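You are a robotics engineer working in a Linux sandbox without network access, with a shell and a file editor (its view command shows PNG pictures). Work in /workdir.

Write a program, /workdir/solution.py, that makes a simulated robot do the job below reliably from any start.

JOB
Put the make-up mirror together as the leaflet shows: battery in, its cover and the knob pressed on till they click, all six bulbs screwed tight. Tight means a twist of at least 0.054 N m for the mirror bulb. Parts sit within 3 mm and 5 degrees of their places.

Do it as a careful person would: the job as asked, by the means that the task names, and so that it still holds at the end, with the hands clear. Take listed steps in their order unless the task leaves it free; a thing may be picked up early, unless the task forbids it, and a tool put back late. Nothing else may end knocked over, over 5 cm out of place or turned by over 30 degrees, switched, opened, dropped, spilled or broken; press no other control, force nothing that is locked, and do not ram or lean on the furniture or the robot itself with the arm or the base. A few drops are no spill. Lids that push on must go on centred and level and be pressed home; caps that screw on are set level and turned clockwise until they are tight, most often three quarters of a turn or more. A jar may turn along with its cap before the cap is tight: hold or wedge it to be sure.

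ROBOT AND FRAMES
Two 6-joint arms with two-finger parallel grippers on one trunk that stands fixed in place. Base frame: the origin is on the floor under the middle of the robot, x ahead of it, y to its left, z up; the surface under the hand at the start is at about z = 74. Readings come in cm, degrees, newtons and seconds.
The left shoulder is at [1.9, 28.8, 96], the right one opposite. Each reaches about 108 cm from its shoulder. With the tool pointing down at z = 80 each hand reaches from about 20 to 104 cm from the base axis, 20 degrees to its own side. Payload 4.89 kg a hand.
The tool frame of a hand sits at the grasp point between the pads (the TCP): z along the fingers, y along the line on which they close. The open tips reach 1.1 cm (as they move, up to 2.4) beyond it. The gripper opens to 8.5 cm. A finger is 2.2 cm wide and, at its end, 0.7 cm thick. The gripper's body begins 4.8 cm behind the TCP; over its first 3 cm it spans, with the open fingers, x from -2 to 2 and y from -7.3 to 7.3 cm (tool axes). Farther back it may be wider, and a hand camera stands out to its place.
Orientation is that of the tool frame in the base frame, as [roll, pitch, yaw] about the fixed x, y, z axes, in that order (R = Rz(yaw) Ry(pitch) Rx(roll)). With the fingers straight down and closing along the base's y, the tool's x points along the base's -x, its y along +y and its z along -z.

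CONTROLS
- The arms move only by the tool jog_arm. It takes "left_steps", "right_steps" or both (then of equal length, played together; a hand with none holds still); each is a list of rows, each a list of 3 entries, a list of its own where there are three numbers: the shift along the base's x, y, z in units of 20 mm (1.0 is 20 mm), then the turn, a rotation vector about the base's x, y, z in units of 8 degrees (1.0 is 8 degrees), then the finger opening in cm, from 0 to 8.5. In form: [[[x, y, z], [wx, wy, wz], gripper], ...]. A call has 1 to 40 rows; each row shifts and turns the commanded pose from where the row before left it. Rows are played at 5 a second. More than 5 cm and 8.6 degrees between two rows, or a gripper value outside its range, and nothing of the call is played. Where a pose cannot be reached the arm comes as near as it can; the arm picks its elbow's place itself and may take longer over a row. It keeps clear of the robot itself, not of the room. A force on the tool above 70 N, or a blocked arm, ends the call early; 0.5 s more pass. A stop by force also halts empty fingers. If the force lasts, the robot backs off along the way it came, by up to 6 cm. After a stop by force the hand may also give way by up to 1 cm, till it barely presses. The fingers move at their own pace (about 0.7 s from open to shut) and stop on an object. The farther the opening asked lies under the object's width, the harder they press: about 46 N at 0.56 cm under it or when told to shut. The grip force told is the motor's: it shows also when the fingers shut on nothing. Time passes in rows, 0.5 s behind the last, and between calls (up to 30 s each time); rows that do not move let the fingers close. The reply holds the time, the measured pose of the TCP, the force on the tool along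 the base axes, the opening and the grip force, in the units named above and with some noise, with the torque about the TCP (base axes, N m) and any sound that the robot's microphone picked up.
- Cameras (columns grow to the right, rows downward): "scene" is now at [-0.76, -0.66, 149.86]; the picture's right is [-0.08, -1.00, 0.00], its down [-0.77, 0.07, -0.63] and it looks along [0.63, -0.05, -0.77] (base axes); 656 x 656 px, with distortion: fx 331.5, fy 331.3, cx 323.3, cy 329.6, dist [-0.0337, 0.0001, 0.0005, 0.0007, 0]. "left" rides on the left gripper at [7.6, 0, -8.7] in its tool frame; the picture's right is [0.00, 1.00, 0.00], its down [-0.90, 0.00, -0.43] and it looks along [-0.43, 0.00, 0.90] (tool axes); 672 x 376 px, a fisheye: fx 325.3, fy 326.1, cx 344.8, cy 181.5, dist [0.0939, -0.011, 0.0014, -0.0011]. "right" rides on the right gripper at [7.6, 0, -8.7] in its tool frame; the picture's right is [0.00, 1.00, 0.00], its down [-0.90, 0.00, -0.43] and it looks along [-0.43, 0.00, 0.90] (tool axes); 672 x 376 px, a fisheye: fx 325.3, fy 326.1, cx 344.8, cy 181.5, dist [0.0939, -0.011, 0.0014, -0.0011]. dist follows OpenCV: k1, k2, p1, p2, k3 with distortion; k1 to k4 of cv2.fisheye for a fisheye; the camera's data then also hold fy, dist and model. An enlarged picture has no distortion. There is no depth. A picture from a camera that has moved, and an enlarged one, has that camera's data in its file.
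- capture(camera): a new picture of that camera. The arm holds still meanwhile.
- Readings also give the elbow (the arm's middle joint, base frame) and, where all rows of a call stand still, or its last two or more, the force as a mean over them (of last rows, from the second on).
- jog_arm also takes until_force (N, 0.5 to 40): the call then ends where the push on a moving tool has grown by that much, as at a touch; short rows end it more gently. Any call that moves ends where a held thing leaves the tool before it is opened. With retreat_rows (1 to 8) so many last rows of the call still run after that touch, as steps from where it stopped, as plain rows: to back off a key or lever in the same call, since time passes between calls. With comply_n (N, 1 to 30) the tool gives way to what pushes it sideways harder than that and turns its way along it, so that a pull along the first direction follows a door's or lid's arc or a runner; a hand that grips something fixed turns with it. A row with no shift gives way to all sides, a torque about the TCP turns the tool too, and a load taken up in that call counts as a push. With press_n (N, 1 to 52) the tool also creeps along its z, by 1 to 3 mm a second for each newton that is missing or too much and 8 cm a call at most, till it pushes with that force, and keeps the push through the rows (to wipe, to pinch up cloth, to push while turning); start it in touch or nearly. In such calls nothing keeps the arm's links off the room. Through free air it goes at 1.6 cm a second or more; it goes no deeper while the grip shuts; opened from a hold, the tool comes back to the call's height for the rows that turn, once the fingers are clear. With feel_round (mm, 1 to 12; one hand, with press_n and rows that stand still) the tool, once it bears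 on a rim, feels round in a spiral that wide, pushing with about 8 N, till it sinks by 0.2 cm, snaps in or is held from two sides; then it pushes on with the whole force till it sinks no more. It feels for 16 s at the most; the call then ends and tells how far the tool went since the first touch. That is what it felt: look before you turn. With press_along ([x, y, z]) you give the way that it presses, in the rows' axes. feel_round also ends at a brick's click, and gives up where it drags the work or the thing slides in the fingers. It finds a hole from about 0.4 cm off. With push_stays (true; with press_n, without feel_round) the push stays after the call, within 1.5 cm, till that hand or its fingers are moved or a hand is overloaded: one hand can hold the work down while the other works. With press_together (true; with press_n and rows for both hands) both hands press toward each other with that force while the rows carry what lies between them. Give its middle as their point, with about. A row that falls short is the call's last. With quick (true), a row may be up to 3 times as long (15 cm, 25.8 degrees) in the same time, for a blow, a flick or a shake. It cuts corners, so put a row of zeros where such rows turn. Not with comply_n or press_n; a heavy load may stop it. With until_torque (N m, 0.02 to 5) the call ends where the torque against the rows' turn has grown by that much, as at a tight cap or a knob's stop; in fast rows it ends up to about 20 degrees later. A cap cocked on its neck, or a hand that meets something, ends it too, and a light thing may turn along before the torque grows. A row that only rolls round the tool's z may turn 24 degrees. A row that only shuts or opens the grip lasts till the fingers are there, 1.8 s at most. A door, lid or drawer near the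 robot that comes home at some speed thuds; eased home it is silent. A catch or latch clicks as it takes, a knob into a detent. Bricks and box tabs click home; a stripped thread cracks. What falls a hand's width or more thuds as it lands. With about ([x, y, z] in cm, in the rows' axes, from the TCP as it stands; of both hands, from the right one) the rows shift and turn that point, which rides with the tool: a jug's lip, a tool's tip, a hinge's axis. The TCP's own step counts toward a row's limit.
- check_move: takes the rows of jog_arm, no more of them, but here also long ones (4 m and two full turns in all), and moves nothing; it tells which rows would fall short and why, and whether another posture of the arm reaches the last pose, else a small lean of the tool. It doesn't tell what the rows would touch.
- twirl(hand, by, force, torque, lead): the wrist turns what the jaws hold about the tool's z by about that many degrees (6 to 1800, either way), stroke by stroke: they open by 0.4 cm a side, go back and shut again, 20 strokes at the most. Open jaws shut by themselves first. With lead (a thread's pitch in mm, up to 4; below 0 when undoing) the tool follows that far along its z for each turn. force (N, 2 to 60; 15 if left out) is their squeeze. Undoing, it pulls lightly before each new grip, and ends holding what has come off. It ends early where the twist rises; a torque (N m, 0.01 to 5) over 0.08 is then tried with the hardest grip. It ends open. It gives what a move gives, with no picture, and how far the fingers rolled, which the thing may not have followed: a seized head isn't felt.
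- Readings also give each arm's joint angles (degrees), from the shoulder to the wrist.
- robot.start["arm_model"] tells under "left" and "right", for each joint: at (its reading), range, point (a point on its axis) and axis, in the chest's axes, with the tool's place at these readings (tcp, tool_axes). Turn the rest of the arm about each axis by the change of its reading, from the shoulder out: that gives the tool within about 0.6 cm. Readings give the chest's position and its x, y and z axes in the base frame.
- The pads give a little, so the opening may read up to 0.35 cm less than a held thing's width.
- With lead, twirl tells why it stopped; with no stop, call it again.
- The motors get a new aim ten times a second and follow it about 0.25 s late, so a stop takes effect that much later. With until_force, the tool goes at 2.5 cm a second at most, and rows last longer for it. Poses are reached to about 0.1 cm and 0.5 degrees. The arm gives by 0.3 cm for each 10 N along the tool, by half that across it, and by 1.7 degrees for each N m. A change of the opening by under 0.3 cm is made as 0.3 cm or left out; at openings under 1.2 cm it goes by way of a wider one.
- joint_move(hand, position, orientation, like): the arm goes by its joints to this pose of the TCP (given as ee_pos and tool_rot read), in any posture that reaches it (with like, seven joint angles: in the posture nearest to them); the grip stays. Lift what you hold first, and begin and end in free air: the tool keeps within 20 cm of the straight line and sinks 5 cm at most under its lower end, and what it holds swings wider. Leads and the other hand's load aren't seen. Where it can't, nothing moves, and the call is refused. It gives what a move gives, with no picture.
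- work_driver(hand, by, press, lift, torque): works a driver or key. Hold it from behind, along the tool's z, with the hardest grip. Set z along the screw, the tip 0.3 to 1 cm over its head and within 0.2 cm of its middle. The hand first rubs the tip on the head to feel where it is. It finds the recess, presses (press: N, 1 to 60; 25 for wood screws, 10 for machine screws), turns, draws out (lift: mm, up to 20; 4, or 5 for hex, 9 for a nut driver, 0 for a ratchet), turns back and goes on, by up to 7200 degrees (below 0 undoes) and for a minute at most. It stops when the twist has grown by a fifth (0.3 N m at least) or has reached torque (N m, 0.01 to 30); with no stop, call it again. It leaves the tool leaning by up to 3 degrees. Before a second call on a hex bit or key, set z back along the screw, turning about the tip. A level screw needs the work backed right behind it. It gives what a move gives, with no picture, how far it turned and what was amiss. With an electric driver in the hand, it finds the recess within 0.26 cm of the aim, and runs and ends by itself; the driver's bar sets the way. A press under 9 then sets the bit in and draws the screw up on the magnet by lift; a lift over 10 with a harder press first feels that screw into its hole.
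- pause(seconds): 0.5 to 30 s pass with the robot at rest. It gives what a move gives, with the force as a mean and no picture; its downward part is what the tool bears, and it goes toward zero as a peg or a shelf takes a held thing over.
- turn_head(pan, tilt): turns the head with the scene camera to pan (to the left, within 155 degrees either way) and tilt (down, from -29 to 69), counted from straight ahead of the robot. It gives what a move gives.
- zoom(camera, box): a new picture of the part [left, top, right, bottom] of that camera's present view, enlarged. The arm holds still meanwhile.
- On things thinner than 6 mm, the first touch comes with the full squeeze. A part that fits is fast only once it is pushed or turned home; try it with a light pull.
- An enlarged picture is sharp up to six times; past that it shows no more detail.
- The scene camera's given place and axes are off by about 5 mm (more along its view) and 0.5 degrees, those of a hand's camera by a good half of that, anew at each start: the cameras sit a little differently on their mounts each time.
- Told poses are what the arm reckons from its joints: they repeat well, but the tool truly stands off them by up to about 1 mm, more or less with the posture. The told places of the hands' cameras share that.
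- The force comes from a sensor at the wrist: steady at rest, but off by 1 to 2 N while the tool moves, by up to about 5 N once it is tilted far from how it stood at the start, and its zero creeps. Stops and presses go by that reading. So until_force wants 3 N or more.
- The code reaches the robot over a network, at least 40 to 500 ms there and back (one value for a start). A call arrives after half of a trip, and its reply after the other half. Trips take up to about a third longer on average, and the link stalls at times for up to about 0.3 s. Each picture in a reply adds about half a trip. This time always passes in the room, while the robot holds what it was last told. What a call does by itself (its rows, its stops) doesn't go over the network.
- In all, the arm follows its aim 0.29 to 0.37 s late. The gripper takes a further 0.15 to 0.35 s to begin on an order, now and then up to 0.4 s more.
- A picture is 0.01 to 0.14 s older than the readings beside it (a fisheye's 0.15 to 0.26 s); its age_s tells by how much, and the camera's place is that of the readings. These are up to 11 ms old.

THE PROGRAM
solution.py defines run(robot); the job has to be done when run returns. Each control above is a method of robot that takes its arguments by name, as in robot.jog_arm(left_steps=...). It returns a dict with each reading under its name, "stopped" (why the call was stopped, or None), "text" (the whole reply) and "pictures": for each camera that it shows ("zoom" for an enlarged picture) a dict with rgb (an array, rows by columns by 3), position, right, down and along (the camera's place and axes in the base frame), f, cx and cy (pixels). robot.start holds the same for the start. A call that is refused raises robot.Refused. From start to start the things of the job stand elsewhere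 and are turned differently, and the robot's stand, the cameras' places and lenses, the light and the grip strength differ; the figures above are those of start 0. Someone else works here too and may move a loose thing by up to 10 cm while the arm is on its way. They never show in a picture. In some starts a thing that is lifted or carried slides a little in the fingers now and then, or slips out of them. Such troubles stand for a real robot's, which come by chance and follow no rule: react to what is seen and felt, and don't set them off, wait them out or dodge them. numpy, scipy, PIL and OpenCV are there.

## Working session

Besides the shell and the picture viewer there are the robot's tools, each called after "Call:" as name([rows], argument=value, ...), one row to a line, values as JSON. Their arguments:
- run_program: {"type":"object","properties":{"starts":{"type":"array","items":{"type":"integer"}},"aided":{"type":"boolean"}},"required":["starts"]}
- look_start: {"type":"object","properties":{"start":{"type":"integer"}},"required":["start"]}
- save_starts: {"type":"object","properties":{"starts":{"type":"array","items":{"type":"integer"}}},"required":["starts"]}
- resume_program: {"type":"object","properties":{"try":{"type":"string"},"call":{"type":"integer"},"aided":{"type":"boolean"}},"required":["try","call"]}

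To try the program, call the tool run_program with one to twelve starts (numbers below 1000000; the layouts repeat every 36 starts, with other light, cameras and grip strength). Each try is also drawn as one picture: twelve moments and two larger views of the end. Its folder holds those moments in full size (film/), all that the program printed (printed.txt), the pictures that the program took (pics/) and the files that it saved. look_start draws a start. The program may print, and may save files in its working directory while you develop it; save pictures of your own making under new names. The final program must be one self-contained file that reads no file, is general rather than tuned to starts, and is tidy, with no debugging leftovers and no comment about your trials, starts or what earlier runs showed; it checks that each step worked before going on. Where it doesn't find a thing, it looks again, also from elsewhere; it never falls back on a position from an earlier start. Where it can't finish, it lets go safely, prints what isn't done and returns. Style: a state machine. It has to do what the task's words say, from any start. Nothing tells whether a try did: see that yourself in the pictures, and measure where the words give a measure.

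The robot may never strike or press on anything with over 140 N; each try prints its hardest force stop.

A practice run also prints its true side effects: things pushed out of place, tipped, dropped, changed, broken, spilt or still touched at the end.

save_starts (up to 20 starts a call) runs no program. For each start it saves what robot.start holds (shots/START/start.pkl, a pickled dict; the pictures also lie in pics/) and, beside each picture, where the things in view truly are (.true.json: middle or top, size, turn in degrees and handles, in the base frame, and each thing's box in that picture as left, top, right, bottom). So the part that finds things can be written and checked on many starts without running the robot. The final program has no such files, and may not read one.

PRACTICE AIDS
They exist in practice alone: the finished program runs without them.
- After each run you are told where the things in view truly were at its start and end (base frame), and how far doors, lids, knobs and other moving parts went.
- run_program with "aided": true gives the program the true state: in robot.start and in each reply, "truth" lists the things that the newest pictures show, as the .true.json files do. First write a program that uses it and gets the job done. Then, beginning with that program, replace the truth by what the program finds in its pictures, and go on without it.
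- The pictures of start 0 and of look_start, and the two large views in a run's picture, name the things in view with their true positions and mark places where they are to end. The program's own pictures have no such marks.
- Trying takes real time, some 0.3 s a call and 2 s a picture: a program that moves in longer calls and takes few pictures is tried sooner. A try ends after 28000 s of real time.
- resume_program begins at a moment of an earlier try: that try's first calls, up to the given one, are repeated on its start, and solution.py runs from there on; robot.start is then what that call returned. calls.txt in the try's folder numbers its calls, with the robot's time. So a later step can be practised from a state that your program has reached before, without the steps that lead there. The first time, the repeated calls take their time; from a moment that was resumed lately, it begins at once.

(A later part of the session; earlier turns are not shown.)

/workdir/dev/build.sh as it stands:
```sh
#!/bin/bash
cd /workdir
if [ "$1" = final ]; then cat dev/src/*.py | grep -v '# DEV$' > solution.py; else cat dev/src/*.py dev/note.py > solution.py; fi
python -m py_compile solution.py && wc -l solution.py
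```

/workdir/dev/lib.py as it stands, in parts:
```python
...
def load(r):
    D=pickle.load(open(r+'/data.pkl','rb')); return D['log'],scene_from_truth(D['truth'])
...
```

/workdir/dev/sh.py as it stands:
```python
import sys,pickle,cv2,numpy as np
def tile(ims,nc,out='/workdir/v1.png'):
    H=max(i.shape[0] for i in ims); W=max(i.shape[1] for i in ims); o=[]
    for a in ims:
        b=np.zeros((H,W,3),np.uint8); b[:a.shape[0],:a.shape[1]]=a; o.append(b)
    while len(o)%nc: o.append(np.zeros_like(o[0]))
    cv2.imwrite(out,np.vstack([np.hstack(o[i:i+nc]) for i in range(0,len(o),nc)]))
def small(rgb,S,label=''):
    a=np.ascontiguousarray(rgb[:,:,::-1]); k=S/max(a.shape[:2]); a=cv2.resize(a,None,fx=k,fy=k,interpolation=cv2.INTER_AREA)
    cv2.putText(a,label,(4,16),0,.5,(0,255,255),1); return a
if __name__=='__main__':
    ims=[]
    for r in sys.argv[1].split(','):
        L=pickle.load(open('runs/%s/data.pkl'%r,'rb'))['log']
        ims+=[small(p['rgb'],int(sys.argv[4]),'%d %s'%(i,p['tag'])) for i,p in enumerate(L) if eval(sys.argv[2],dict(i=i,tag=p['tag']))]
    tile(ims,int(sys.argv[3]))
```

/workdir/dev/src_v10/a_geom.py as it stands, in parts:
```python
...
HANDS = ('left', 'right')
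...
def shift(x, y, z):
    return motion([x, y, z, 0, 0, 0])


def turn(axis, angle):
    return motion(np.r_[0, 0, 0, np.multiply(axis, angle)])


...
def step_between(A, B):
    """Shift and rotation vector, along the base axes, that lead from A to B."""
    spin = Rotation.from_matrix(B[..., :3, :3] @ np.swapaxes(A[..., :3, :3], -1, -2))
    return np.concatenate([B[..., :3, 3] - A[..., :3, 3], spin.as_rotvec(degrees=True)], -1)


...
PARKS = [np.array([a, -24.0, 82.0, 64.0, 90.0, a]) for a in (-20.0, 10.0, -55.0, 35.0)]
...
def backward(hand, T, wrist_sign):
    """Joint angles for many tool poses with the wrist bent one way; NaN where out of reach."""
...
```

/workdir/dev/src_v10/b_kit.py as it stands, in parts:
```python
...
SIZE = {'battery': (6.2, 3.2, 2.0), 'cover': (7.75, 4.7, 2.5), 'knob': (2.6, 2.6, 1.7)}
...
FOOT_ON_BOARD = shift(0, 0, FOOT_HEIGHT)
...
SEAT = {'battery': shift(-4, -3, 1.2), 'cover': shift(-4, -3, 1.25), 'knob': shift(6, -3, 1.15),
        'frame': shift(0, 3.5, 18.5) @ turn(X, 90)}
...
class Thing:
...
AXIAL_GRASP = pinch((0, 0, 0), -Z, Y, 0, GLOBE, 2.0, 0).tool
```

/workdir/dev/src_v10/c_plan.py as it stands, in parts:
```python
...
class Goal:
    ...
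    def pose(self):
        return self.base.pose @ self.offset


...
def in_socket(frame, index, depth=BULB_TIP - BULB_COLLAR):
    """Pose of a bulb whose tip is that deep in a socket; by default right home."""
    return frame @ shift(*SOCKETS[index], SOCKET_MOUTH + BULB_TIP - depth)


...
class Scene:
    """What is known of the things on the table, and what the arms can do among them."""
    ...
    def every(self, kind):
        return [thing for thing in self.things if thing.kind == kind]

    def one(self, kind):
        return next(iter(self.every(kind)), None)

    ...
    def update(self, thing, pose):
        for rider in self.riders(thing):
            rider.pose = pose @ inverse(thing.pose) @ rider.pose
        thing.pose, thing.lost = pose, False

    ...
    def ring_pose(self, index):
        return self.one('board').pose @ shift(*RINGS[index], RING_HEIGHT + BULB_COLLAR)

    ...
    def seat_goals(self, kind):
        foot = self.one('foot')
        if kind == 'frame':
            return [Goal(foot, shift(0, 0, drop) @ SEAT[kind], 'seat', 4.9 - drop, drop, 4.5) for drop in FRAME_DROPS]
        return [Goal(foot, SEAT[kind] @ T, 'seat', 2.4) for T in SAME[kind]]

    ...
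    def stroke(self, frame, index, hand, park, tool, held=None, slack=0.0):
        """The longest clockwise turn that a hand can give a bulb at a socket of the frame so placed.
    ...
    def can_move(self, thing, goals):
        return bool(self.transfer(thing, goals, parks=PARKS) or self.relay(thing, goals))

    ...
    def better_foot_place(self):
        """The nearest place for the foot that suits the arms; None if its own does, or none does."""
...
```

```bash
cd /workdir; cat dev/src/e_arms.py; cat dev/src/b_kit.py
```

```text
# ---------------------------------------------------------------- driving the robot

FELL_SHORT = 'a pose was out of reach'


class Setback(Exception):
    """A step did not go as planned; the job looks again and goes on from what it finds."""


class Arms:
    """Moves, grips and pictures, with the robot's latest readings."""

    def __init__(self, robot):
        self.robot, self.now = robot, robot.start
        self.jaws = {hand: min(float(self.now[hand + '_opening']), 8.5) for hand in HANDS}
        self.mount_error = {hand: np.eye(4) for hand in HANDS}
        self.lens = robot.start['pictures']
        self.sounds = []

    def call(self, control, **arguments):
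        note.save()  # DEV
        try:
            reply = getattr(self.robot, control)(**arguments)
        except self.robot.Refused as refusal:
            raise Setback(f'{control} was refused: {refusal}') from refusal
        note.n += 1; note.last = reply.get('truth') or getattr(note, 'last', None)  # DEV
        note.lines(reply, self.robot)  # DEV
        if 'left_ee_pos' in reply:
            self.now = reply
        self.sounds += [line for line in reply['text'].splitlines() if line.startswith('heard')]
        return reply

    def tool(self, hand):
        T = shift(*self.now[hand + '_ee_pos'])
        T[:3, :3] = Rotation.from_euler('xyz', self.now[hand + '_tool_rot'], degrees=True).as_matrix()
        return T

    def joints(self, hand):
        return np.delete(np.array(self.now[hand + '_joint angles'], float), 2)

    def opening(self, hand):
        return float(self.now[hand + '_opening'])

    def squeeze(self, hand):
        return float(self.now[hand + '_gripper_force'])

    def steady_force(self, hand):
        """The force on the tool as a mean over a moment's rest."""
        self.play(hand, [], 3)
        return np.array(self.now[hand + '_mean force'], float)

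    def clicked(self):
        """Whether something snapped home since the sounds were last cleared, and did not come off again."""
        heard = ' '.join(self.sounds)
        return max(heard.rfind('snap'), heard.rfind('click')) > heard.rfind('pop')

    def play(self, hand, steps, rest=0, **options):
        """Plays steps (shift in cm, turn in degrees) and some still rows; tells why it stopped, if it did."""
        steps = np.vstack([np.reshape(steps, (-1, 6)), np.zeros((rest, 6))])
        rows = [[(step[:3] / 2).tolist(), (step[3:] / 8).tolist(), self.jaws[hand]] for step in steps]
        for first in range(0, len(rows), 40):
            reply = self.call('jog_arm', **{hand + '_steps': rows[first:first + 40]}, **options)
            leant, short = 'leant on' in reply['text'], 'out of reach' in reply['text']
            if reply['stopped'] or leant or short:
                note('stopped', reply['stopped']) if 'until_force' not in options or not reply['stopped'] else 0  # DEV
                return reply['stopped'] or ('the arm leant on something' if leant else FELL_SHORT)
        return None

    def line(self, hand, target, pace=2.0, rest=0, **options):
        """Goes straight to a pose, `pace` cm a row."""
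        step = step_between(self.tool(hand), target)
        rows = int(max(np.linalg.norm(step[:3]) / pace, np.linalg.norm(step[3:]) / 7.0)) + 1
        return self.play(hand, [step / rows] * rows, rest, **options)

    def settle(self, hand, target, tolerance=0.05):
        """Goes to a pose in free air and takes out what error remains."""
        for _ in range(4):
            step = step_between(self.tool(hand), target)
            if np.linalg.norm(step[:3]) < tolerance and np.linalg.norm(step[3:]) < 0.6:
                return
            if np.linalg.norm(step[:3]) < 0.3 and np.linalg.norm(step[3:]) < 1.5:
                stopped = self.play(hand, step * [0.8, 0.8, 0.8, 0.5, 0.5, 0.5], 1)
            else:
                stopped = self.line(hand, target, 1.2, 1)
            if stopped:
                raise Setback(f'the {hand} hand was stopped: {stopped}')
        if distance(self.tool(hand), target) > tolerance + 0.3:
            raise Setback(f'the {hand} hand did not get to its place')

    def follow(self, hand, route, pace=1.0):
        """Follows straight lines between joint angles; tells whether the arm could keep to them."""
        poses, way = [forward(hand, route[0])[0]], [[0.0]]
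        for a, b in zip(route, route[1:]):
            leg = forward(hand, np.linspace(a, b, int(np.abs(b - a).max() * 3) + 2))[0]
            steps = np.linalg.norm(step_between(leg[:-1], leg[1:]).reshape(-1, 2, 3), axis=2)
            rows = (steps / (4.0, 7.5)).max(1) / pace
            poses.append(leg[1:])
            way.append(rows * max(2 / rows.sum(), 1) if rows.sum() > 0.05 else rows)    # short legs are not cut
        poses, way = np.concatenate(poses), np.cumsum(np.concatenate(way))
        # The first and the last rows are shorter, to start and stop softly.
        rows = int(way[-1]) + 4
        length = np.minimum(np.minimum(np.arange(rows) + 1, rows - np.arange(rows)) / 4, 1)
        marks = np.searchsorted(way, np.cumsum(length) / length.sum() * way[-1] - 1e-9)
        poses = poses[np.minimum(marks, len(poses) - 1)]
        stopped = self.play(hand, step_between(np.concatenate([[self.tool(hand)], poses[:-1]]), poses), 1)
        if stopped not in (None, FELL_SHORT):
            raise Setback(f'the {hand} hand was stopped on its way: {stopped}')
        return stopped is None

    def grip(self, hand, opening):
        self.jaws[hand] = float(opening)
        self.play(hand, [], 4)

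    def picture(self, hand):
        return View(self.call('capture', camera=hand)['pictures'][hand], hand, self.tool(hand),
                    self.opening(hand), self.mount_error[hand])

    def enlarged(self, hand, point, radius):
        """An enlarged picture of what lies within `radius` of a point."""
        lens = self.lens[hand]
        local = moved(inverse(self.tool(hand) @ self.mount_error[hand] @ CAMERA), point)
        size = np.array(lens['rgb'].shape[1::-1])
        half = np.clip(lens['f'] * radius / np.linalg.norm(local), 50, size[1] / 2)
        middle = np.clip(through_lens(lens, local), half, size - half)
        box = np.r_[middle - half, middle + half].astype(int).tolist()
        return View(self.call('zoom', camera=hand, box=box)['pictures']['zoom'], hand, self.tool(hand),
                    self.opening(hand), self.mount_error[hand])


# ---------------------------------------------------------------- the kit
# Board: origin on its top under the foot, x to the right, y to the back.
# Foot: origin in the middle of its top face.  Frame: origin in the middle of its body, z out of the glass.
# Bulb: origin in the middle of the globe, z away from the thread.  Other parts: origin in their middle.

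TABLE_Z, BOARD_Z = 74.0, 74.8
FOOT_SIZE, FOOT_HEIGHT = np.array([20.0, 13.5]), 1.6
BOARD_MIDDLE, BOARD_SIZE = np.array([-1.0, -4.0]), np.array([72.0, 32.0])
RINGS = [(x, y) for y in (6.5, -2.0) for x in (15.5, 23.0, 30.5)]
RING_HEIGHT = 1.4
SOCKETS = [(x, y) for y in (-7.8, 0.0, 7.8) for x in (-7.6, 7.6)]
SOCKET_MOUTH = 2.1
GLOBE = 3.4     # across
BULB_CROWN, BULB_COLLAR, BULB_TIP = 2.05, 2.45, 3.65     # how far each is from the middle of the globe
SIZE = {'battery': (6.2, 3.2, 2.0), 'cover': (7.75, 4.7, 2.5), 'knob': (2.6, 2.6, 1.7)}
RESTING_HEIGHT = {'battery': 1.0, 'cover': 1.25, 'knob': 0.85, 'bulb': 1.7, 'frame': 0.9, 'foot': FOOT_HEIGHT}
FOOT_ON_BOARD = shift(0, 0, FOOT_HEIGHT)
FRAME_IN_CRADLE = shift(-24.5, -1.0, 3.3)
FRAME_ON_CRADLE = shift(-19.2, -3.5, 4.1)       # nearer to the foot, lying on the cradle's posts
SEAT = {'battery': shift(-4, -3, 1.2), 'cover': shift(-4, -3, 1.25), 'knob': shift(6, -3, 1.15),
        'frame': shift(0, 3.5, 18.5) @ turn(X, 90)}
LEAFLET_FACE = shift(0, -9.3, 0) @ turn(X, 60)
STEM_WIDTH = 4.0
LEANS = (0, 7, 14, 21)  # how far off its axis a standing bulb may be taken
LOOK_BACK = 5.5         # how far behind a grasp the hand stops to look

BLOCKS = {
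    'board': [block((*BOARD_MIDDLE, -5), (*BOARD_SIZE, 10)), block((0, 0, -10.8), (400, 400, 20)),
              block((0, 70, 60), (400, 44, 200)), block((-90, 40, 60), (50, 140, 200)),
              block((-24.4, -1, 1.2), (22.4, 21.2, 2.4))]
    + [block((x, -1, 1.6), (1.2, 21.2, 3.4)) for x in (-35, -13.8)]       # the frame's cradle, its lugs and its posts
    + [block((-24.5 + x, y, 1.6), (1.6, 0.7, 3.2)) for x in (-5.4, 5.4) for y in (-12.9, 10.9)]
    + [block((x, y, 0), (2.5, 2.5, 2 * RING_HEIGHT + 0.3), 0.9) for x, y in RINGS],
    'foot': [block((0, 0, -0.8), (*FOOT_SIZE, FOOT_HEIGHT), 0.6), block((0, 3.5, 1.8), (5.3, 3.0, 3.6)),
             block((-4, -3, 0.4), (7, 3.9, 0.8)), block((6, -3, 0.5), (0.6, 0.6, 1.0))],
    'frame': [block((0, 0, 0), (20, 23, 1.8), 0.3), block((0, -15, 0), (STEM_WIDTH, 7, 1.8))]
    + [block((x, y, 1.3), (2.4, 2.4, 1.6), 0.8) for x, y in SOCKETS],
    'leaflet': placed(LEAFLET_FACE, [block((0, 14.85, -1.4), (42.8, 30.2, 3.2)), block((0, 10, -4), (42.8, 20, 8))])
    + [block((0, 6, 10), (42.8, 8, 20)), block((0, 7, 13.2), (42.8, 3.4, 26.5))],
    'battery': [block((0, 0, 0), SIZE['battery'], 0.2)],
    'cover': [block((0, 0, 0), SIZE['cover'], 0.2)],
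    'knob': [block((0, 0, 0), SIZE['knob'], 0.7)],
    'bulb': [block((0, 0, 0), (3.4, 3.4, 4.2), 1.7), block((0, 0, -2.0), (1.9, 1.9, 1.9), 0.95),
             block((0, 0, -3.0), (1.3, 1.3, 1.3), 0.65)],
}
# Ways of turning a part that leave it the same.
SAME = {'battery': [turn(Z, a) for a in (0, 180)], 'cover': [turn(Z, a) for a in (0, 180)],
        'knob': [turn(Z, a) for a in range(0, 360, 20)], 'bulb': [turn(Z, a) for a in range(0, 360, 15)],
        'frame': [np.eye(4)], 'foot': [np.eye(4)]}
UPRIGHT, UPSIDE_DOWN, ON_A_SIDE = [np.eye(4)], [turn(X, 180)], [turn(axis, a) for axis in (X, Y) for a in (90, -90)]


@dataclass(eq=False)
class Thing:
    kind: str
    pose: np.ndarray
    place: object = None    # None while loose, else 'seat', ('ring', index) or ('socket', index)
    fast: bool = False      # clicked home or screwed tight
    lost: bool = False      # no longer where its pose says


def lying(kind, way):
    """Pose over the ground of battery, cover or knob when turned that way."""
    return shift(0, 0, np.abs(way[2, :3]) @ SIZE[kind] / 2) @ way


def tumbled(kind, pose):
    """Whether battery, cover or knob lies on its side or upside down."""
    return kind in SIZE and pose[2, 2] < 0.5


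@dataclass
class Grasp:
    tool: np.ndarray        # the tool's pose in the part's frame
    width: float
    dislike: float
    look: np.ndarray = None     # the tool's pose for a last look at the part

    def __post_init__(self):
        if self.look is None:
            self.look = self.tool @ shift(0, 0, -LOOK_BACK)


def pinch(point, down, across, tilt, width, beyond, dislike):
    """Pads closing along `across` on `point`, the tips `beyond` it, the fingers tilted off `down`."""
    tool = pose_of(point, down, np.cross(across, down)) @ turn(Y, tilt)
    return Grasp(tool @ shift(0, 0, beyond - tip_reach(width)), width, dislike)


def flat_grasps(kind, tips_above_bottom, sides, tilts=(0, -12, 12, -25, 25), aside=0.0):
    """Grasps from above that leave the part's lower rim free; tilted ones lie `aside` of its middle."""
    grasps = []
    for (across, width, dislike), tilt, higher in product(sides, tilts, (0, 0.35)):
        lowest = tips_above_bottom + higher - SIZE[kind][2] / 2
        point = (lowest + 1.1 * abs(np.sin(np.radians(tilt)))) * Z + aside * np.sign(tilt) * np.cross(across, Z)
        grasps.append(pinch(point, -Z, across, tilt, width, 0, dislike + abs(tilt) / 30 + 2 * higher + abs(aside)))
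    return grasps


def tumbled_grasps(kind, pose, slants=(45, -45, 55, -35)):
    """Grasps from above; from the slanting ones the hand can give a part a quarter turn about the line of its pads."""
    grasps = []
    for across, slant, higher, nearer in product((X, -X, Y, -Y), slants, (0, 0.5), (0, 0.5)):
        if abs(across @ pose[2, :3]) < 0.5:
            width, up = abs(across @ SIZE[kind]), unit(pose[2, :3] - across * (across @ pose[2, :3]))
            point = higher * up + nearer * np.sign(slant) * np.cross(across, up)
            grasps.append(pinch(point, -up, across, slant, width, 0.6, 3 * (higher + nearer) + width / 4))
    return grasps


def lying_bulb_grasps(bulb):
    """Grasps of the globe from above; those slanting toward the thread can stand the bulb up."""
    side = unit(np.cross(bulb[2, :3], Z))
    grasps = []
    for slant, lean, beyond in product((40, 32, 48, 56, 64, 90, 115), (0, -15, 15, -30, 30), (1.0, 0.65)):
        across = turn(Z, lean)[:3, :3] @ side
        dislike = abs(slant - 42) / 40 + abs(lean) / 30 + (1 - beyond)
        grasps.append(pinch((0, 0, 0), -Z, across, -slant, GLOBE, beyond, dislike))
        if slant > 50:
            grasps.append(pinch((0, 0, 0), -Z, -across, slant, GLOBE, beyond, dislike + 2))
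    return grasps


def awkward_bulb_grasps(bulb):
    """Grasps that only serve to get a lying bulb out of a tight spot: askew on the globe, or end to end."""
    up = bulb[2, :3]
    side, grasps = unit(np.cross(up, Z)), []
    for way, tilt, lean, beyond in product((1, -1), (0, -20, 20, -40, 40), (0, -12, 12, -24, 24), (0.8, 0.45)):
        dislike = 4 + abs(tilt) / 40 + abs(lean) / 30 + 3 * (1 - beyond)
        for skew in (0, -20, 20, -38, 38):
            across = turn(up, skew)[:3, :3] @ (turn(Z, lean)[:3, :3] @ side)
            down = unit(-up + across * (up @ across))
            grasps.append(pinch((0, 0, 0), down, way * across, tilt, GLOBE, beyond, dislike + abs(skew) / 20))
        if lean == 0:
            grasps.append(pinch((0, 0, (BULB_CROWN - BULB_TIP) / 2), unit(-up * (1, 1, 0)), way * Z, tilt,
                                BULB_CROWN + BULB_TIP, beyond + 0.2, dislike + 2))
    return grasps


def stem_grasps(tilts, depths, outs=(0,)):
    """Grasps of the frame; it is held best close to its body, with the stem in the middle of the pads."""
    grasps = []
    for tilt, beyond, out in product(tilts, depths, outs):
        point = (0, -13.05 - abs(tilt) / 60 - out, 0)
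        grasp = pinch(point, -Z, X, -tilt, STEM_WIDTH, beyond, abs(tilt - 15) / 20 + 2 * (2.05 - beyond) + out / 2)
        grasp.look = pinch(point, -Z, X, max(8, -tilt), STEM_WIDTH, beyond, 0).look
        grasps.append(grasp)
    return grasps


def makeshift_grasps(thing):
    """Grasps that only serve to bring a thing to where it can be taken properly."""
    if thing.kind == 'frame':
        return stem_grasps((10, 0, -10, -20, -30), (2.05, 1.3, 0.35), (0, 1.5, 3))
    if tumbled(thing.kind, thing.pose):
        return tumbled_grasps(thing.kind, thing.pose, (0, 20, -20))
    if thing.kind in SIZE:
        length, width, height = SIZE[thing.kind]
        sides = [(turn(Z, angle)[:3, 0], width if angle % 180 else length, 0)
                 for angle in range(0, 360, 10 if thing.kind == 'knob' else 90)]
        return (flat_grasps(thing.kind, height - 1.05, sides)
                + flat_grasps(thing.kind, height - 1.05, sides, (-40, -25, -10, 10, 25, 40), 0.2 * width))
    return awkward_bulb_grasps(thing.pose) if thing.kind == 'bulb' and thing.place is None else []


def grasps_for(kind, pose):
    if tumbled(kind, pose):
        return tumbled_grasps(kind, pose)
    if kind == 'battery':
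        return flat_grasps(kind, 1.05, [(Y, 3.2, 0), (-Y, 3.2, 0), (X, 6.2, 1), (-X, 6.2, 1)])
    if kind == 'cover':
        return flat_grasps(kind, 1.05, [(Y, 4.7, 0), (-Y, 4.7, 0)])
    if kind == 'knob':
        return flat_grasps(kind, 0.45, [(T[:3, 0], 2.6, 0) for T in SAME[kind]])
    if kind == 'frame':
        return stem_grasps((15, 20, 25, 10, 5), (2.05,)) + stem_grasps((5, 2.5, 0, -2.5, -5), (0.35,))
    if kind == 'foot':
        return [pinch((0, 3.5, 2.6), -Z, way * across, tilt, width, 1.9, abs(tilt) / 30 + dislike)
                for (across, width, dislike), way, tilt in product([(Y, 3.0, 0), (X, 5.3, 1)], (1, -1), (0, -15, 15))]
    if pose[2, 2] > 0.9:
        return [pinch((0, 0, 0), -Z, T[:3, 1], -lean, GLOBE, 2.0, lean / 5) for lean in LEANS for T in SAME[kind]]
    return lying_bulb_grasps(pose)


AXIAL_GRASP = pinch((0, 0, 0), -Z, Y, 0, GLOBE, 2.0, 0).tool
```

```bash
cd /workdir; cat > /tmp/yaw.py <<'E'
exec(open('/workdir/dev/lib.py').read())
LAY=pickle.load(open('/workdir/dev/layouts2.pkl','rb'))
l=int(sys.argv[1])
sc=Scene(); sc.things=[Thing(k,p.copy(),pl) for k,p,pl in LAY[l]]
board,foot=sc.one('board'),sc.one('foot')
for k in SIZE: t=sc.one(k); t.pose=foot.pose@SEAT[k]; t.place='seat'
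for i,b in enumerate(sc.every('bulb')): b.pose=sc.ring_pose(i); b.place=('ring',i)
t0=time.time(); g=sc.better_foot_place(); print('choice',None if g is None else step_between(board.pose@FOOT_ON_BOARD,g.pose), None if g is None else g.offset[:3,3],time.time()-t0)
for sh in eval(sys.argv[2]):
  for a in eval(sys.argv[3]):
    tr=deepcopy(sc); tr.update(tr.one('foot'),board.pose@FOOT_ON_BOARD@shift(*sh,0)@turn(Z,a))
    st=tr.one('foot').pose@SEAT['frame']
    out=[]
    for i in range(6):
        s=max((tr.stroke(st,i,h,p,AXIAL_GRASP) for h in HANDS for p in PARKS),key=lambda s:s.length)
        q=backward(s.hand,in_socket(st,i,1.2)@turn(Z,-s.start)@AXIAL_GRASP,s.sign)[0]
        out.append('%s%+d %3d w%4.0f b%3.0f'%(s.hand[0],s.sign,s.length,q[4],q[2]) if s.length else '      -          ')
    print(sh,a,' | '.join(out),tr.can_move(tr.one('frame'),tr.seat_goals('frame')),flush=True)
E
python /tmp/yaw.py 35 "[(0,4.2),(0,0),(4.2,0),(-4.2,0)]" "[0,-10,-15,-18,-21,-24,-27,-30,10,20,27]"
```

```text
choice [  0.   0.   0.   0.   0. -24.] [0.  0.  1.6] 2.086458921432495
(0, 4.2) 0 l-1 330 w -19 b138 | l-1 330 w -35 b153 | l-1 330 w -19 b136 | l-1 330 w -35 b150 | l+1 330 w  19 b138 | l-1 330 w -35 b144 True
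(0, 4.2) -10       -           |       -           |       -           | l-1 330 w -16 b148 |       -           | l-1 330 w -16 b142 True
(0, 4.2) -15       -           |       -           |       -           |       -           |       -           |       -           True
(0, 4.2) -18       -           |       -           |       -           |       -           |       -           |       -           True
(0, 4.2) -21       -           |       -           |       -           |       -           |       -           |       -           True
(0, 4.2) -24       -           |       -           |       -           |       -           |       -           |       -           True
(0, 4.2) -27       -           | l+1 330 w   8 b142 |       -           | l+1 330 w   8 b140 |       -           | l+1 330 w   8 b135 True
(0, 4.2) -30 l+1 285 w   7 b115 | l+1 330 w  11 b140 | l+1 330 w   7 b113 | l+1 330 w  11 b138 | l+1 330 w   7 b110 | l+1 330 w  11 b133 True
(0, 4.2) 10 l-1 330 w -30 b144 | l-1 270 w -56 b152 | l-1 330 w -30 b142 | l-1 330 w -56 b149 | l-1 330 w -30 b137 | l-1 330 w -56 b143 True
(0, 4.2) 20       -           | l-1 270 w -79 b148 | l-1 330 w -44 b147 | l-1 330 w -79 b146 | l-1 330 w -44 b141 | l-1 330 w -79 b140 True
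(0, 4.2) 27       -           | l-1 285 w -94 b144 | l-1 330 w -56 b149 | l-1 330 w -94 b142 | l-1 330 w -56 b143 | l-1 330 w -94 b137 True
(0, 0) 0       -           |       -           |       -           |       -           |       -           |       -           True
(0, 0) -10       -           |       -           |       -           |       -           |       -           |       -           True
(0, 0) -15       -           |       -           |       -           |       -           |       -           |       -           True
(0, 0) -18       -           | l+1 330 w   7 b153 |       -           | l+1 225 w   7 b150 |       -           | l+1 330 w   7 b144 True
(0, 0) -21       -           | l+1 330 w  11 b151 |       -           | l+1 225 w  11 b148 |       -           | l+1 330 w  11 b142 True
(0, 0) -24 l+1 285 w   8 b124 | l+1 330 w  14 b149 | l+1 330 w   8 b122 | l+1 330 w  14 b146 | l+1 330 w   8 b118 | l+1 330 w  14 b140 True
(0, 0) -27 l+1 285 w  11 b122 | l+1 330 w  17 b147 | l+1 330 w  11 b120 | l+1 330 w  17 b144 | l+1 330 w  11 b116 | l+1 330 w  17 b139 True
(0, 0) -30 l+1 285 w  13 b119 | l+1 330 w  20 b145 | l+1 330 w  13 b118 | l+1 330 w  20 b142 | l+1 330 w  13 b114 | l+1 330 w  20 b137 True
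(0, 0) 10 l-1 330 w -20 b149 |       -           | l-1 330 w -20 b147 |       -           | l-1 330 w -20 b141 |       -           True
(0, 0) 20       -           |       -           | l-1 330 w -32 b152 |       -           | l-1 330 w -32 b146 | l-1 330 w -72 b146 True
(0, 0) 27       -           | l-1 270 w -89 b152 |       -           | l-1 330 w -89 b149 |       -           | l-1 330 w -89 b143 True
(4.2, 0) 0       -           |       -           |       -           |       -           |       -           |       -           True
(4.2, 0) -10       -           |       -           |       -           |       -           |       -           |       -           True
(4.2, 0) -15       -           |       -           |       -           |       -           |       -           |       -           True
(4.2, 0) -18       -           |       -           |       -           |       -           |       -           |       -           True
(4.2, 0) -21       -           |       -           |       -           | l+1 195 w   8 b153 |       -           | l+1 240 w   8 b146 True
(4.2, 0) -24       -           |       -           |       -           | l+1 210 w  12 b151 |       -           | l+1 240 w  12 b145 True
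(4.2, 0) -27 l+1 300 w   9 b127 | l+1 330 w  15 b152 | l+1 330 w   9 b126 | l+1 210 w  15 b149 | l+1 330 w   9 b122 | l+1 240 w  15 b143 True
(4.2, 0) -30 l+1 300 w  11 b125 | l+1 330 w  18 b150 | l+1 330 w  11 b123 | l+1 210 w  18 b147 | l+1 330 w  11 b119 | l+1 255 w  18 b142 True
(4.2, 0) 10       -           |       -           | l-1 330 w -22 b152 |       -           | l-1 330 w -22 b145 |       -           True
(4.2, 0) 20       -           |       -           |       -           |       -           |       -           | l-1 330 w -84 b145 True
(4.2, 0) 27       -           | l-1 135 w-100 b150 |       -           | l-1 330 w-100 b148 |       -           | l-1 330 w-100 b142 True
(-4.2, 0) 0       -           |       -           |       -           | l-1 330 w -17 b153 |       -           | l-1 330 w -17 b146 True
(-4.2, 0) -10       -           |       -           |       -           |       -           |       -           |       -           True
(-4.2, 0) -15       -           |       -           |       -           |       -           |       -           |       -           True
(-4.2, 0) -18       -           | l+1 330 w   9 b147 |       -           | l+1 330 w   9 b145 |       -           | l+1 330 w   9 b139 True
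(-4.2, 0) -21 l+1 285 w   8 b120 | l+1 330 w  12 b145 | l+1 330 w   8 b119 | l+1 330 w  12 b143 | l+1 330 w   8 b115 | l+1 330 w  12 b138 True
(-4.2, 0) -24 l+1 285 w  10 b118 | l+1 330 w  16 b143 | l+1 330 w  10 b116 | l+1 330 w  16 b141 | l+1 330 w  10 b113 | l+1 330 w  16 b136 True
(-4.2, 0) -27 l+1 285 w  12 b116 | l+1 330 w  19 b141 | l+1 330 w  12 b114 | l+1 330 w  19 b139 | l+1 330 w  12 b110 | l+1 330 w  19 b134 True
(-4.2, 0) -30 l+1 285 w  14 b113 | l+1 330 w  21 b139 | l+1 330 w  14 b112 | l+1 330 w  21 b137 | l+1 330 w  14 b108 | l+1 330 w  21 b132 True
(-4.2, 0) 10 l-1 300 w -18 b144 |       -           | l-1 330 w -18 b142 |       -           | l-1 330 w -18 b136 | l-1 330 w -38 b147 True
(-4.2, 0) 20 l-1 330 w -30 b150 |       -           | l-1 330 w -30 b147 |       -           | l-1 330 w -30 b142 | l-1 330 w -62 b145 True
(-4.2, 0) 27       -           | l-1 270 w -79 b152 | l-1 330 w -40 b151 | l-1 330 w -79 b149 | l-1 330 w -40 b144 | l-1 330 w -79 b143 True
```

```bash
cd /workdir; dev/build.sh; cat dev/note.py
```

```text
2486 solution.py
import pickle, time
def yaw_of(T): return float(np.degrees(np.arctan2(T[1, 0], T[0, 0])))
Arms.force=lambda self,hand: np.array(self.now[hand + '_ft_force'], float)
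class _Note:
    def __init__(s): s.log=[]; s.truth=[]; s.worker=None; s.n=0
    def start(s,robot): s.truth=list(robot.start.get('truth') or []); s.f=open('notes.txt','w')
    def fmt(s,v):
        if isinstance(v,np.ndarray):
            if v.shape==(4,4): return '%s@%.0f'%(s.fmt(v[:3,3]),yaw_of(v))
            return '['+' '.join('%.2f'%x for x in v.ravel())+']'
        if isinstance(v,(float,np.floating)): return '%.2f'%v
        return str(v)
    def __call__(s,*a,view=None,items=()):
        if not hasattr(s,'f'): return
        now=s.worker.arms.now if s.worker else {}
        txt=' '.join(s.fmt(v) for v in a)
        names={'battery':'mirror battery','cover':'battery cover','knob':'dimmer knob','bulb':'mirror bulb','frame':'mirror frame','foot':'mirror foot','leaflet':'mirror leaflet'}
        off={'bulb':(0,0,-.87),'frame':(0,-3.5,.6),'foot':(0,0,1.0),'leaflet':(0,0,13.3)}
        for k,T in items:
            c=[t for t in (getattr(s,'last',None) or []) if t['name']==names.get(k)]
            if c:
                p=moved(T,off.get(k,(0,0,0))); t=min(c,key=lambda t:np.linalg.norm(p-t['centre']))
                txt+=' |%s err %s tilt %d/%d'%(k[:3],s.fmt(p-t['centre']),t['tilt'],angle_between(T[:3,2],Z))
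        if view is not None:
            s.log.append(dict(view.picture,hand=view.hand,tool=view.tool,opening=s.worker.arms.opening(view.hand),mount=s.worker.arms.mount_error[view.hand],items=list(items),tag=txt,things=[(t.kind,t.pose,t.place) for t in s.worker.scene.things]))
            s.log[-1]['rgb']=cv2.imencode('.jpg',view.picture['rgb'],[1,97])[1]
            txt+=' #%d'%(len(s.log)-1)
        s.f.write('%d c%d %s\n'%(now.get('clock',0),s.n,txt)); s.f.flush()
    def lines(s,reply,robot):
        for l in reply['text'].splitlines():
            if not l.startswith(('clock','left_','right_','chest','head','heard','left joints','right joints','fingers rolled')) and 'since the first' not in l and '.png' not in l and 'push' not in l[:60] and 'twist' not in l: s('TEXT',l[:200])
        if 'left_joint angles' in reply: s.q={h:np.delete(np.array(reply[h+'_joint angles']),2) for h in HANDS}
    def save(s):
        w=s.worker; th=w.scene.things
        s.states=getattr(s,'states',{})
        s.states[s.n]=pickle.dumps(dict(things=[dict(t.__dict__) for t in th],mount=w.arms.mount_error,jaws=w.arms.jaws,q=getattr(s,'q',None),hand=w.hand,held=th.index(w.held) if w.held in th else None,hold=w.hold,width=w.width,lens={h:dict(l,rgb=np.zeros((376,672,0))) for h,l in w.arms.lens.items() if h in HANDS}))
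    def restore(s,w):
        if RESUME is None: return False
        import base64
        s.n=RESUME[0]; d=pickle.loads(base64.b64decode(RESUME[1])); w.scene.things=[Thing(**{k:v for k,v in t.items() if k!='failures'}) for t in d['things']]; w.calibrated=list(HANDS); w.arms.mount_error=d['mount']; w.arms.jaws=d['jaws']; w.hand=d['hand']
        w.held=None if d['held'] is None else w.scene.things[d['held']]; w.hold=d['hold']; w.width=d['width']; w.arms.lens=d['lens']; return True
    def end(s):
        pickle.dump(getattr(s,'states',{}),open('states.pkl','wb'))
        pickle.dump(s.log,open('log.pkl','wb')); s('end cpu %.0f'%time.process_time())
note=_Note()
RESUME=None
```

Call:
run_program(starts=[3023,3017])

```text
start 3023: the program ran to its end; ended at 1848 s after 632 calls; force stops 0; side effects: none; picture: runs/046_start3023/film.png
truly, at the start (base frame, cm): mirror battery middle [34.2, 43.8, 75.8], turned -56.0 degrees; mirror frame middle [45.0, 82.5, 78.7], turned -90.0 degrees; battery cover middle [31.1, 29.7, 76.0], turned 10.0 degrees; dimmer knob middle [41.6, 39.0, 75.6], turned 35.0 degrees; mirror bulb middle [35.5, 64.3, 76.5], turned 30.0 degrees; mirror bulb middle [65.5, 22.3, 75.7], turned -41.0 degrees; mirror bulb middle [32.1, 15.9, 75.7], turned 34.0 degrees; mirror bulb middle [62.5, 54.7, 75.7], turned -73.0 degrees; mirror bulb middle [47.4, 24.1, 76.5], turned 138.0 degrees; mirror bulb middle [53.7, 25.5, 76.6], turned -124.0 degrees; mirror foot middle [49.5, 58.0, 77.4], turned -90.0 degrees; mirror parts board middle [45.5, 59.0, 76.0], turned -90.0 degrees
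truly, at the end (base frame, cm): mirror frame middle [51.9, 56.9, 91.4], turned -114.0 degrees; battery cover middle [48.5, 62.9, 77.7], turned 66.0 degrees; dimmer knob middle [44.4, 53.8, 77.5], turned 38.0 degrees; mirror bulb middle [51.9, 65.2, 102.6], turned -116.0 degrees; mirror bulb middle [45.6, 51.4, 102.6], turned -116.0 degrees; mirror bulb middle [45.8, 51.3, 94.8], turned -111.0 degrees; mirror bulb middle [52.3, 65.1, 87.0], turned -114.0 degrees; mirror bulb middle [46.0, 51.2, 87.0], turned -113.0 degrees; mirror bulb middle [52.1, 65.2, 94.8], turned -111.0 degrees
insert_battery: the battery is no longer held
insert_battery: the battery lies differently from what was planned for
press_knob: the knob is not where it was
The mirror is put together.

start 3017: the program ran to its end; ended at 2010 s after 691 calls; force stops 0; side effects: none; picture: runs/046_start3017/film.png
truly, at the start (base frame, cm): mirror battery middle [33.8, -9.8, 75.7], turned 3.0 degrees; mirror frame middle [50.0, 42.5, 78.7], turned -90.0 degrees; battery cover middle [41.2, -19.6, 75.7], turned 19.0 degrees; dimmer knob middle [39.9, 37.2, 75.6], turned -41.0 degrees; mirror bulb middle [48.5, 3.7, 76.5], turned 85.0 degrees; mirror bulb middle [47.7, -12.3, 76.5], turned -19.0 degrees; mirror bulb middle [74.6, -18.6, 75.5], turned 167.0 degrees; mirror bulb middle [65.4, 8.2, 76.5], turned -102.0 degrees; mirror bulb middle [65.5, -6.2, 76.5], turned -110.0 degrees; mirror bulb middle [54.5, -1.7, 76.5], turned 75.0 degrees; mirror foot middle [54.5, 18.0, 77.4], turned -90.0 degrees; mirror parts board middle [50.5, 19.0, 76.0], turned -90.0 degrees; mirror leaflet middle [80.5, 19.0, 87.3], turned -90.0 degrees
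truly, at the end (base frame, cm): mirror frame middle [57.1, 18.1, 91.4], turned -90.0 degrees; battery cover middle [51.6, 22.0, 77.7], turned 90.0 degrees; dimmer knob middle [51.6, 12.0, 77.5], turned -100.0 degrees; mirror bulb middle [53.9, 10.5, 94.8], turned -97.0 degrees; mirror bulb middle [54.1, 10.5, 87.0], turned -91.0 degrees; mirror bulb middle [53.7, 10.5, 102.6], turned -87.0 degrees; mirror bulb middle [53.6, 25.7, 102.6], turned -87.0 degrees; mirror bulb middle [53.9, 25.7, 94.8], turned -90.0 degrees; mirror bulb middle [54.1, 25.7, 87.0], turned 88.0 degrees
stand_bulbs: the bulb lies differently: the fingers met something
stand_bulbs: the bulb is not where it was
screw_bulbs: the bulb is not where it was
The mirror is put together.
```

```bash
cd /workdir; cp dev/final_v4.py solution.py; grep -n -i "foot\|stroke\|socket" runs/046_start3023/notes.txt | grep -v "^.*base foot" | cut -c1-150 | head -60
```

```text
210:563 c230 find again foot 0.85 #64
211:563 c230 take foot left 0.04 0.00 1.00 -20.00 None
213:573 c233 again foot 0.89 [0.01 -0.05 0.00 0.00 0.00 0.11] #65
214:581 c237 gripped foot 3.08 42.70 [0.90 -0.10 0.60]
216:583 c239 held foot 0.44 0.28 [-0.01 0.02 -0.01 -0.01 0.08 0.07] [0.36 -0.04 -0.79 0.04 1.49 -0.21] #66
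218:588 c241 held foot 0.44 0.44 [-0.03 0.00 -0.00 -0.00 0.02 -0.08] [-0.03 0.00 -0.01 -0.01 0.04 -0.10] #67
224:609 c251 find again foot 0.81 #68
246:686 c280 stroke 0 1.00 315.00 285.00
250:701 c284 socket 0 0.67 [0.09 -0.08 0.04 -0.22 -0.15 -0.40] #75
313:739 c308 socket 0 0.79 [-0.04 0.15 -0.06 0.22 0.13 -0.23] #78
318:742 c309 stroke 0 1.00 315.00 285.00
324:750 c312 socket 0 0.68 [0.02 0.02 -0.01 0.03 0.04 -0.23] #81
363:787 c329 socket 0 0.75 [-0.09 -0.03 -0.04 0.07 0.25 0.10] #83
377:795 c335 TEXT strokes: 2
384:810 c338 TEXT strokes: 2
391:824 c341 TEXT strokes: 2
400:841 c345 TEXT strokes: 2
407:856 c348 TEXT strokes: 2
414:871 c351 TEXT strokes: 2
419:887 c353 TEXT strokes: 2
427:904 c357 socket 0 0.75 [0.05 -0.06 0.02 -0.01 -0.05 -0.40] #85
447:931 c365 stroke 1 1.00 285.00 330.00
455:947 c369 socket 1 0.77 [0.15 -0.04 -0.05 -0.17 -0.30 -0.13] #90
493:984 c386 socket 1 0.82 [-0.07 -0.03 -0.03 0.04 0.21 0.82] #92
501:988 c389 TEXT strokes: 2
506:1002 c391 TEXT strokes: 2
515:1018 c395 TEXT strokes: 2
524:1035 c399 TEXT strokes: 2
531:1049 c402 TEXT strokes: 2
536:1062 c404 TEXT strokes: 2
541:1079 c406 TEXT strokes: 2
549:1097 c410 socket 1 0.81 [0.12 -0.07 0.01 -0.03 0.06 0.75] #94
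569:1120 c418 stroke 2 1.00 300.00 330.00
575:1129 c421 socket 2 0.75 [-0.01 0.02 0.12 0.22 -0.14 -0.30] #99
621:1169 c441 socket 2 0.72 [-0.24 0.11 -0.02 -0.30 -0.61 -0.35] #101
635:1177 c447 TEXT strokes: 2
640:1190 c449 TEXT strokes: 2
645:1204 c451 TEXT strokes: 2
652:1219 c454 TEXT strokes: 2
657:1233 c456 TEXT strokes: 2
666:1249 c460 TEXT strokes: 2
671:1265 c462 TEXT strokes: 2
679:1282 c466 socket 2 0.71 [0.10 -0.05 0.00 -0.02 0.25 -0.04] #103
697:1302 c473 stroke 3 1.00 285.00 330.00
703:1311 c476 socket 3 0.82 [0.04 0.05 -0.10 0.03 -0.16 0.14] #108
740:1345 c492 socket 3 0.85 [-0.18 0.00 -0.01 -0.00 -0.18 0.19] #110
754:1354 c498 TEXT strokes: 2
759:1368 c500 TEXT strokes: 2
764:1382 c502 TEXT strokes: 2
769:1395 c504 TEXT strokes: 2
776:1410 c507 TEXT strokes: 2
783:1425 c510 TEXT strokes: 2
788:1441 c512 TEXT strokes: 2
796:1459 c516 socket 3 0.84 [0.01 -0.08 0.02 0.06 0.21 -0.20] #112
816:1478 c524 stroke 4 1.00 255.00 225.00
824:1491 c528 socket 4 0.81 [0.01 0.06 -0.01 -0.11 -0.22 -0.36] #117
877:1534 c551 socket 4 0.77 [-0.16 -0.09 0.04 0.14 -0.27 0.04] #119
885:1539 c554 TEXT strokes: 2
894:1555 c558 TEXT strokes: 2
903:1571 c562 TEXT strokes: 2
```

```bash
cd /workdir; grep -n "SETBACK\|take \|again " runs/046_start3017/notes.txt | cut -c1-150 | head -60
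```

```text
39:78 c35 take battery left 0.29 0.00 1.00 -20.00 seat
41:92 c38 again battery 0.89 [-0.05 -0.14 -0.05 2.76 -2.49 1.12] #13
51:118 c49 take cover left 0.44 0.00 1.00 -20.00 seat
53:126 c52 again cover 0.77 [0.14 0.06 0.05 0.26 0.05 -0.03] #17
67:172 c74 take knob right 2.67 1.53 1.00 -20.00 seat
69:187 c78 again knob 0.80 [-0.21 0.09 0.00 -0.00 0.00 -0.00] #21
88:237 c99 take bulb right 0.42 0.05 1.00 -20.00 ('ring', 1)
90:248 c102 again bulb 0.72 [0.23 0.22 0.16 -0.83 -1.73 -0.41] #25
100:277 c114 take bulb right 0.73 0.05 1.00 -20.00 ('ring', 0)
102:285 c116 again bulb 0.74 [-0.15 0.06 0.01 0.31 0.88 0.21] #29
112:317 c130 take bulb right 0.74 0.40 1.00 -20.00 ('ring', 5)
114:325 c132 again bulb 0.79 [0.10 -0.01 0.04 -1.12 -0.37 0.27] #33
125:359 c147 take bulb right 0.84 0.15 1.00 -20.00 ('ring', 2)
127:366 c149 again bulb 0.72 [-0.06 0.08 -0.01 0.55 3.49 -0.13] #37
140:405 c166 take bulb right 1.03 0.35 1.00 -20.00 ('ring', 3)
142:411 c168 again bulb 0.75 [0.04 0.08 0.03 1.72 1.19 -0.52] #43
152:442 c181 take bulb left 6.25 6.10 1.00 -20.00 None
154:458 c185 again bulb 0.67 [0.05 0.08 0.04 -1.49 -0.24 0.22] #47
164:490 c202 take bulb left 0.80 0.15 1.00 -20.00 ('ring', 3)
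166:494 c204 again bulb 0.73 [-0.97 -0.77 -0.04 -3.02 0.06 -11.66] #50
168:505 c210 SETBACK stand_bulbs the bulb lies differently: the fingers met something
173:511 c214 take bulb right 1.04 0.50 1.00 -20.00 ('ring', 3)
175:523 c217 again bulb 0.01 [0.07 -0.17 -0.03 -1.48 -0.65 -0.69] #53
176:523 c217 SETBACK stand_bulbs the bulb is not where it was
181:530 c221 take bulb left 2.10 1.20 1.00 -20.00 ('ring', 3)
183:545 c225 again bulb 0.74 [-0.04 -0.05 0.06 -1.29 -1.97 -0.23] #56
197:585 c244 find again foot 0.79 #62
198:585 c244 take frame left 2.22 0.00 1.00 -20.00 seat
200:597 c247 again frame 0.81 [-0.19 -0.01 0.00 0.00 0.00 0.02] #63
217:653 c268 take bulb left 1.40 1.40 1.00 -20.00 ('ring', 3)
219:666 c272 again bulb 0.76 [0.09 0.04 0.00 0.03 -0.10 -0.00] #68
250:844 c325 take bulb left 2.80 2.80 1.00 -20.00 ('ring', 5)
252:856 c328 again bulb 0.74 [0.09 -0.09 0.01 0.04 -0.02 0.00] #77
283:1036 c384 take bulb left 2.80 2.80 1.00 -20.00 ('ring', 4)
285:1048 c387 again bulb 0.70 [-0.05 -0.02 0.01 -0.04 0.09 -0.00] #86
316:1228 c442 take bulb left 2.80 2.80 1.00 -20.00 ('ring', 2)
318:1240 c445 again bulb 0.76 [0.01 0.10 0.01 -0.03 0.02 -0.00] #95
337:1300 c475 TEXT left hand out of reach, approached as far as the arm can: row 38 (row 38: the arm can't take that pose from this posture; short by 
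358:1439 c507 take bulb right 0.07 0.00 1.00 -20.00 ('ring', 2)
360:1458 c511 again bulb 0.14 [0.21 -0.11 0.00 -0.04 -0.16 -0.00] #107
361:1458 c511 SETBACK screw_bulbs the bulb is not where it was
368:1473 c517 take bulb right 0.13 0.00 1.00 -20.00 ('ring', 2)
370:1489 c521 again bulb 0.86 [0.01 -0.11 0.00 -0.08 0.01 0.00] #111
387:1527 c539 take bulb left 4.57 4.20 1.00 -20.00 ('ring', 4)
389:1539 c542 again bulb 0.63 [0.05 0.40 0.01 0.16 -0.08 0.00] #117
422:1724 c602 take bulb right 3.43 2.05 1.00 -20.00 None
424:1742 c605 again bulb 0.74 [0.07 -0.05 0.22 4.50 6.39 0.57] #126
432:1768 c618 take bulb right 0.70 0.05 1.00 -20.00 ('ring', 3)
434:1773 c620 again bulb 0.76 [0.32 0.07 0.04 -2.13 -1.80 -0.33] #128
444:1800 c631 take bulb left 2.80 2.80 1.00 -20.00 ('ring', 3)
446:1813 c634 again bulb 0.70 [0.15 0.09 0.01 -0.10 0.09 0.00] #132
```

```bash
cd /workdir; ls runs/045_start3023/film; sed -n 195,262p runs/045_start3023/calls.txt | awk '{printf "%s:%s:%s ", $1,$2,$4}'; echo; ls runs/045_start3023/pics | grep png | sed -n 55,80p | tr '\n' ' '; sed -n 387,424p runs/046_start3017/notes.txt | cut -c1-170
```

```text
00_0s.png
01_48s.png
02_73s.png
03_116s.png
04_172s.png
05_244s.png
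06_308s.png
07_442s.png
08_620s.png
09_811s.png
10_904s.png
11_1038s.png
195:457.2:jog_arm 196:458.5:jog_arm 197:461.9:jog_arm 198:464.0:jog_arm 199:466.4:jog_arm 200:466.7:zoom 201:473.2:jog_arm 202:473.3:zoom 203:475.3:jog_arm 204:478.2:jog_arm 205:479.4:jog_arm 206:481.6:jog_arm 207:483.9:jog_arm 208:488.0:jog_arm 209:488.2:zoom 210:489.9:jog_arm 211:491.2:jog_arm 212:492.5:jog_arm 213:493.8:jog_arm 214:496.9:jog_arm 215:498.9:jog_arm 216:501.4:jog_arm 217:505.9:jog_arm 218:506.0:zoom 219:508.1:jog_arm 220:509.3:jog_arm 221:512.1:jog_arm 222:514.4:jog_arm 223:516.6:jog_arm 224:523.5:jog_arm 225:523.7:zoom 226:526.9:jog_arm 227:527.1:zoom 228:529.0:jog_arm 229:530.2:jog_arm 230:531.5:jog_arm 231:532.7:jog_arm 232:536.0:jog_arm 233:538.0:jog_arm 234:540.7:jog_arm 235:540.8:zoom 236:547.0:jog_arm 237:549.2:jog_arm 238:549.3:capture 239:554.9:jog_arm 240:559.2:jog_arm 241:559.3:capture 242:561.3:jog_arm 243:564.1:jog_arm 244:566.4:jog_arm 245:568.6:jog_arm 246:568.7:capture 247:571.2:jog_arm 248:573.4:jog_arm 249:576.0:jog_arm 250:580.5:jog_arm 251:583.0:jog_arm 252:583.1:capture 253:586.3:jog_arm 254:586.5:capture 255:592.3:jog_arm 256:596.6:jog_arm 257:596.8:capture 258:598.8:jog_arm 259:600.0:jog_arm 260:602.9:jog_arm 261:605.1:jog_arm 262:607.3:jog_arm 
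239_zoom.png 241_zoom.png 248_zoom.png 258_zoom.png 266_zoom.png 268_zoom.png 276_zoom.png 279_left.png 283_left.png 288_left.png 294_left.png 297_left.png 300_left.png 306_left.png 308_left.png 318_left.png 321_left.png 327_left.png 329_left.png 340_left.png 344_zoom.png 352_left.png 353_zoom.png 370_zoom.png 379_left.png 380_zoom.png 1527 c539 take bulb left 4.57 4.20 1.00 -20.00 ('ring', 4)
1539 c542 TEXT 2.59 times; it has an f, cx and cy of its own
1539 c542 again bulb 0.63 [0.05 0.40 0.01 0.16 -0.08 0.00] #117
1547 c545 gripped bulb 3.33 17.20 [0.40 -0.40 -0.70]
1549 c546 stroke 4 -1.00 270.00 315.00
1557 c548 TEXT taken
1557 c549 TEXT 2.88 times; it has an f, cx and cy of its own
1557 c549 held bulb 0.62 0.12 [0.04 -0.00 -0.03 0.09 -0.47 0.18] [0.09 0.00 0.92 -0.36 -16.22 -0.01] #118
1557 c549 socket 4 0.71 [-0.11 0.02 -0.00 0.22 -0.12 0.19] #119
1557 c549  #120
1570 c556 in 0.66 0.66 False 1.25
1579 c558 turned 0.95 None 1.65 []
1582 c560 pull 0.85 -1.29
1585 c562 pull 0.75 -0.27
1588 c564 pull 0.58 0.68
1591 c566 pull 0.44 1.04
1593 c568 pull 0.30 1.57
1606 c573 TEXT taken
1606 c574 TEXT 3.48 times; it has an f, cx and cy of its own
1606 c574 socket 4 0.72 [-0.17 -0.02 -0.01 0.08 -0.13 0.12] #121
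1606 c574  #122
1615 c580 TEXT strokes: 2
1629 c582 TEXT strokes: 2
1644 c585 TEXT strokes: 2
1660 c589 TEXT strokes: 2
1675 c592 TEXT strokes: 2
1690 c595 TEXT strokes: 2
1706 c597 TEXT strokes: 2
1719 c597 twirled 4 [120, 120, 120, 120, 120, (38, 'the twist at t'), (1, 'the twist at t')] 1.08 []
1724 c600 TEXT taken
1724 c601 TEXT 3.23 times; it has an f, cx and cy of its own
1724 c601 socket 4 0.70 [-0.11 0.04 -0.04 -0.06 -0.48 -0.32] #123
1724 c601  #124
1724 c602 TEXT 2.22 times; it has an f, cx and cy of its own
1724 c602 placed bulb 0.84 [-0.17 0.02 -0.03] [-0.17 0.02 -0.03 -0.04 0.04 -0.07] #125
1724 c602 take bulb right 3.43 2.05 1.00 -20.00 None
1742 c605 TEXT 2.85 times; it has an f, cx and cy of its own
1742 c605 again bulb 0.74 [0.07 -0.05 0.22 4.50 6.39 0.57] #126
```

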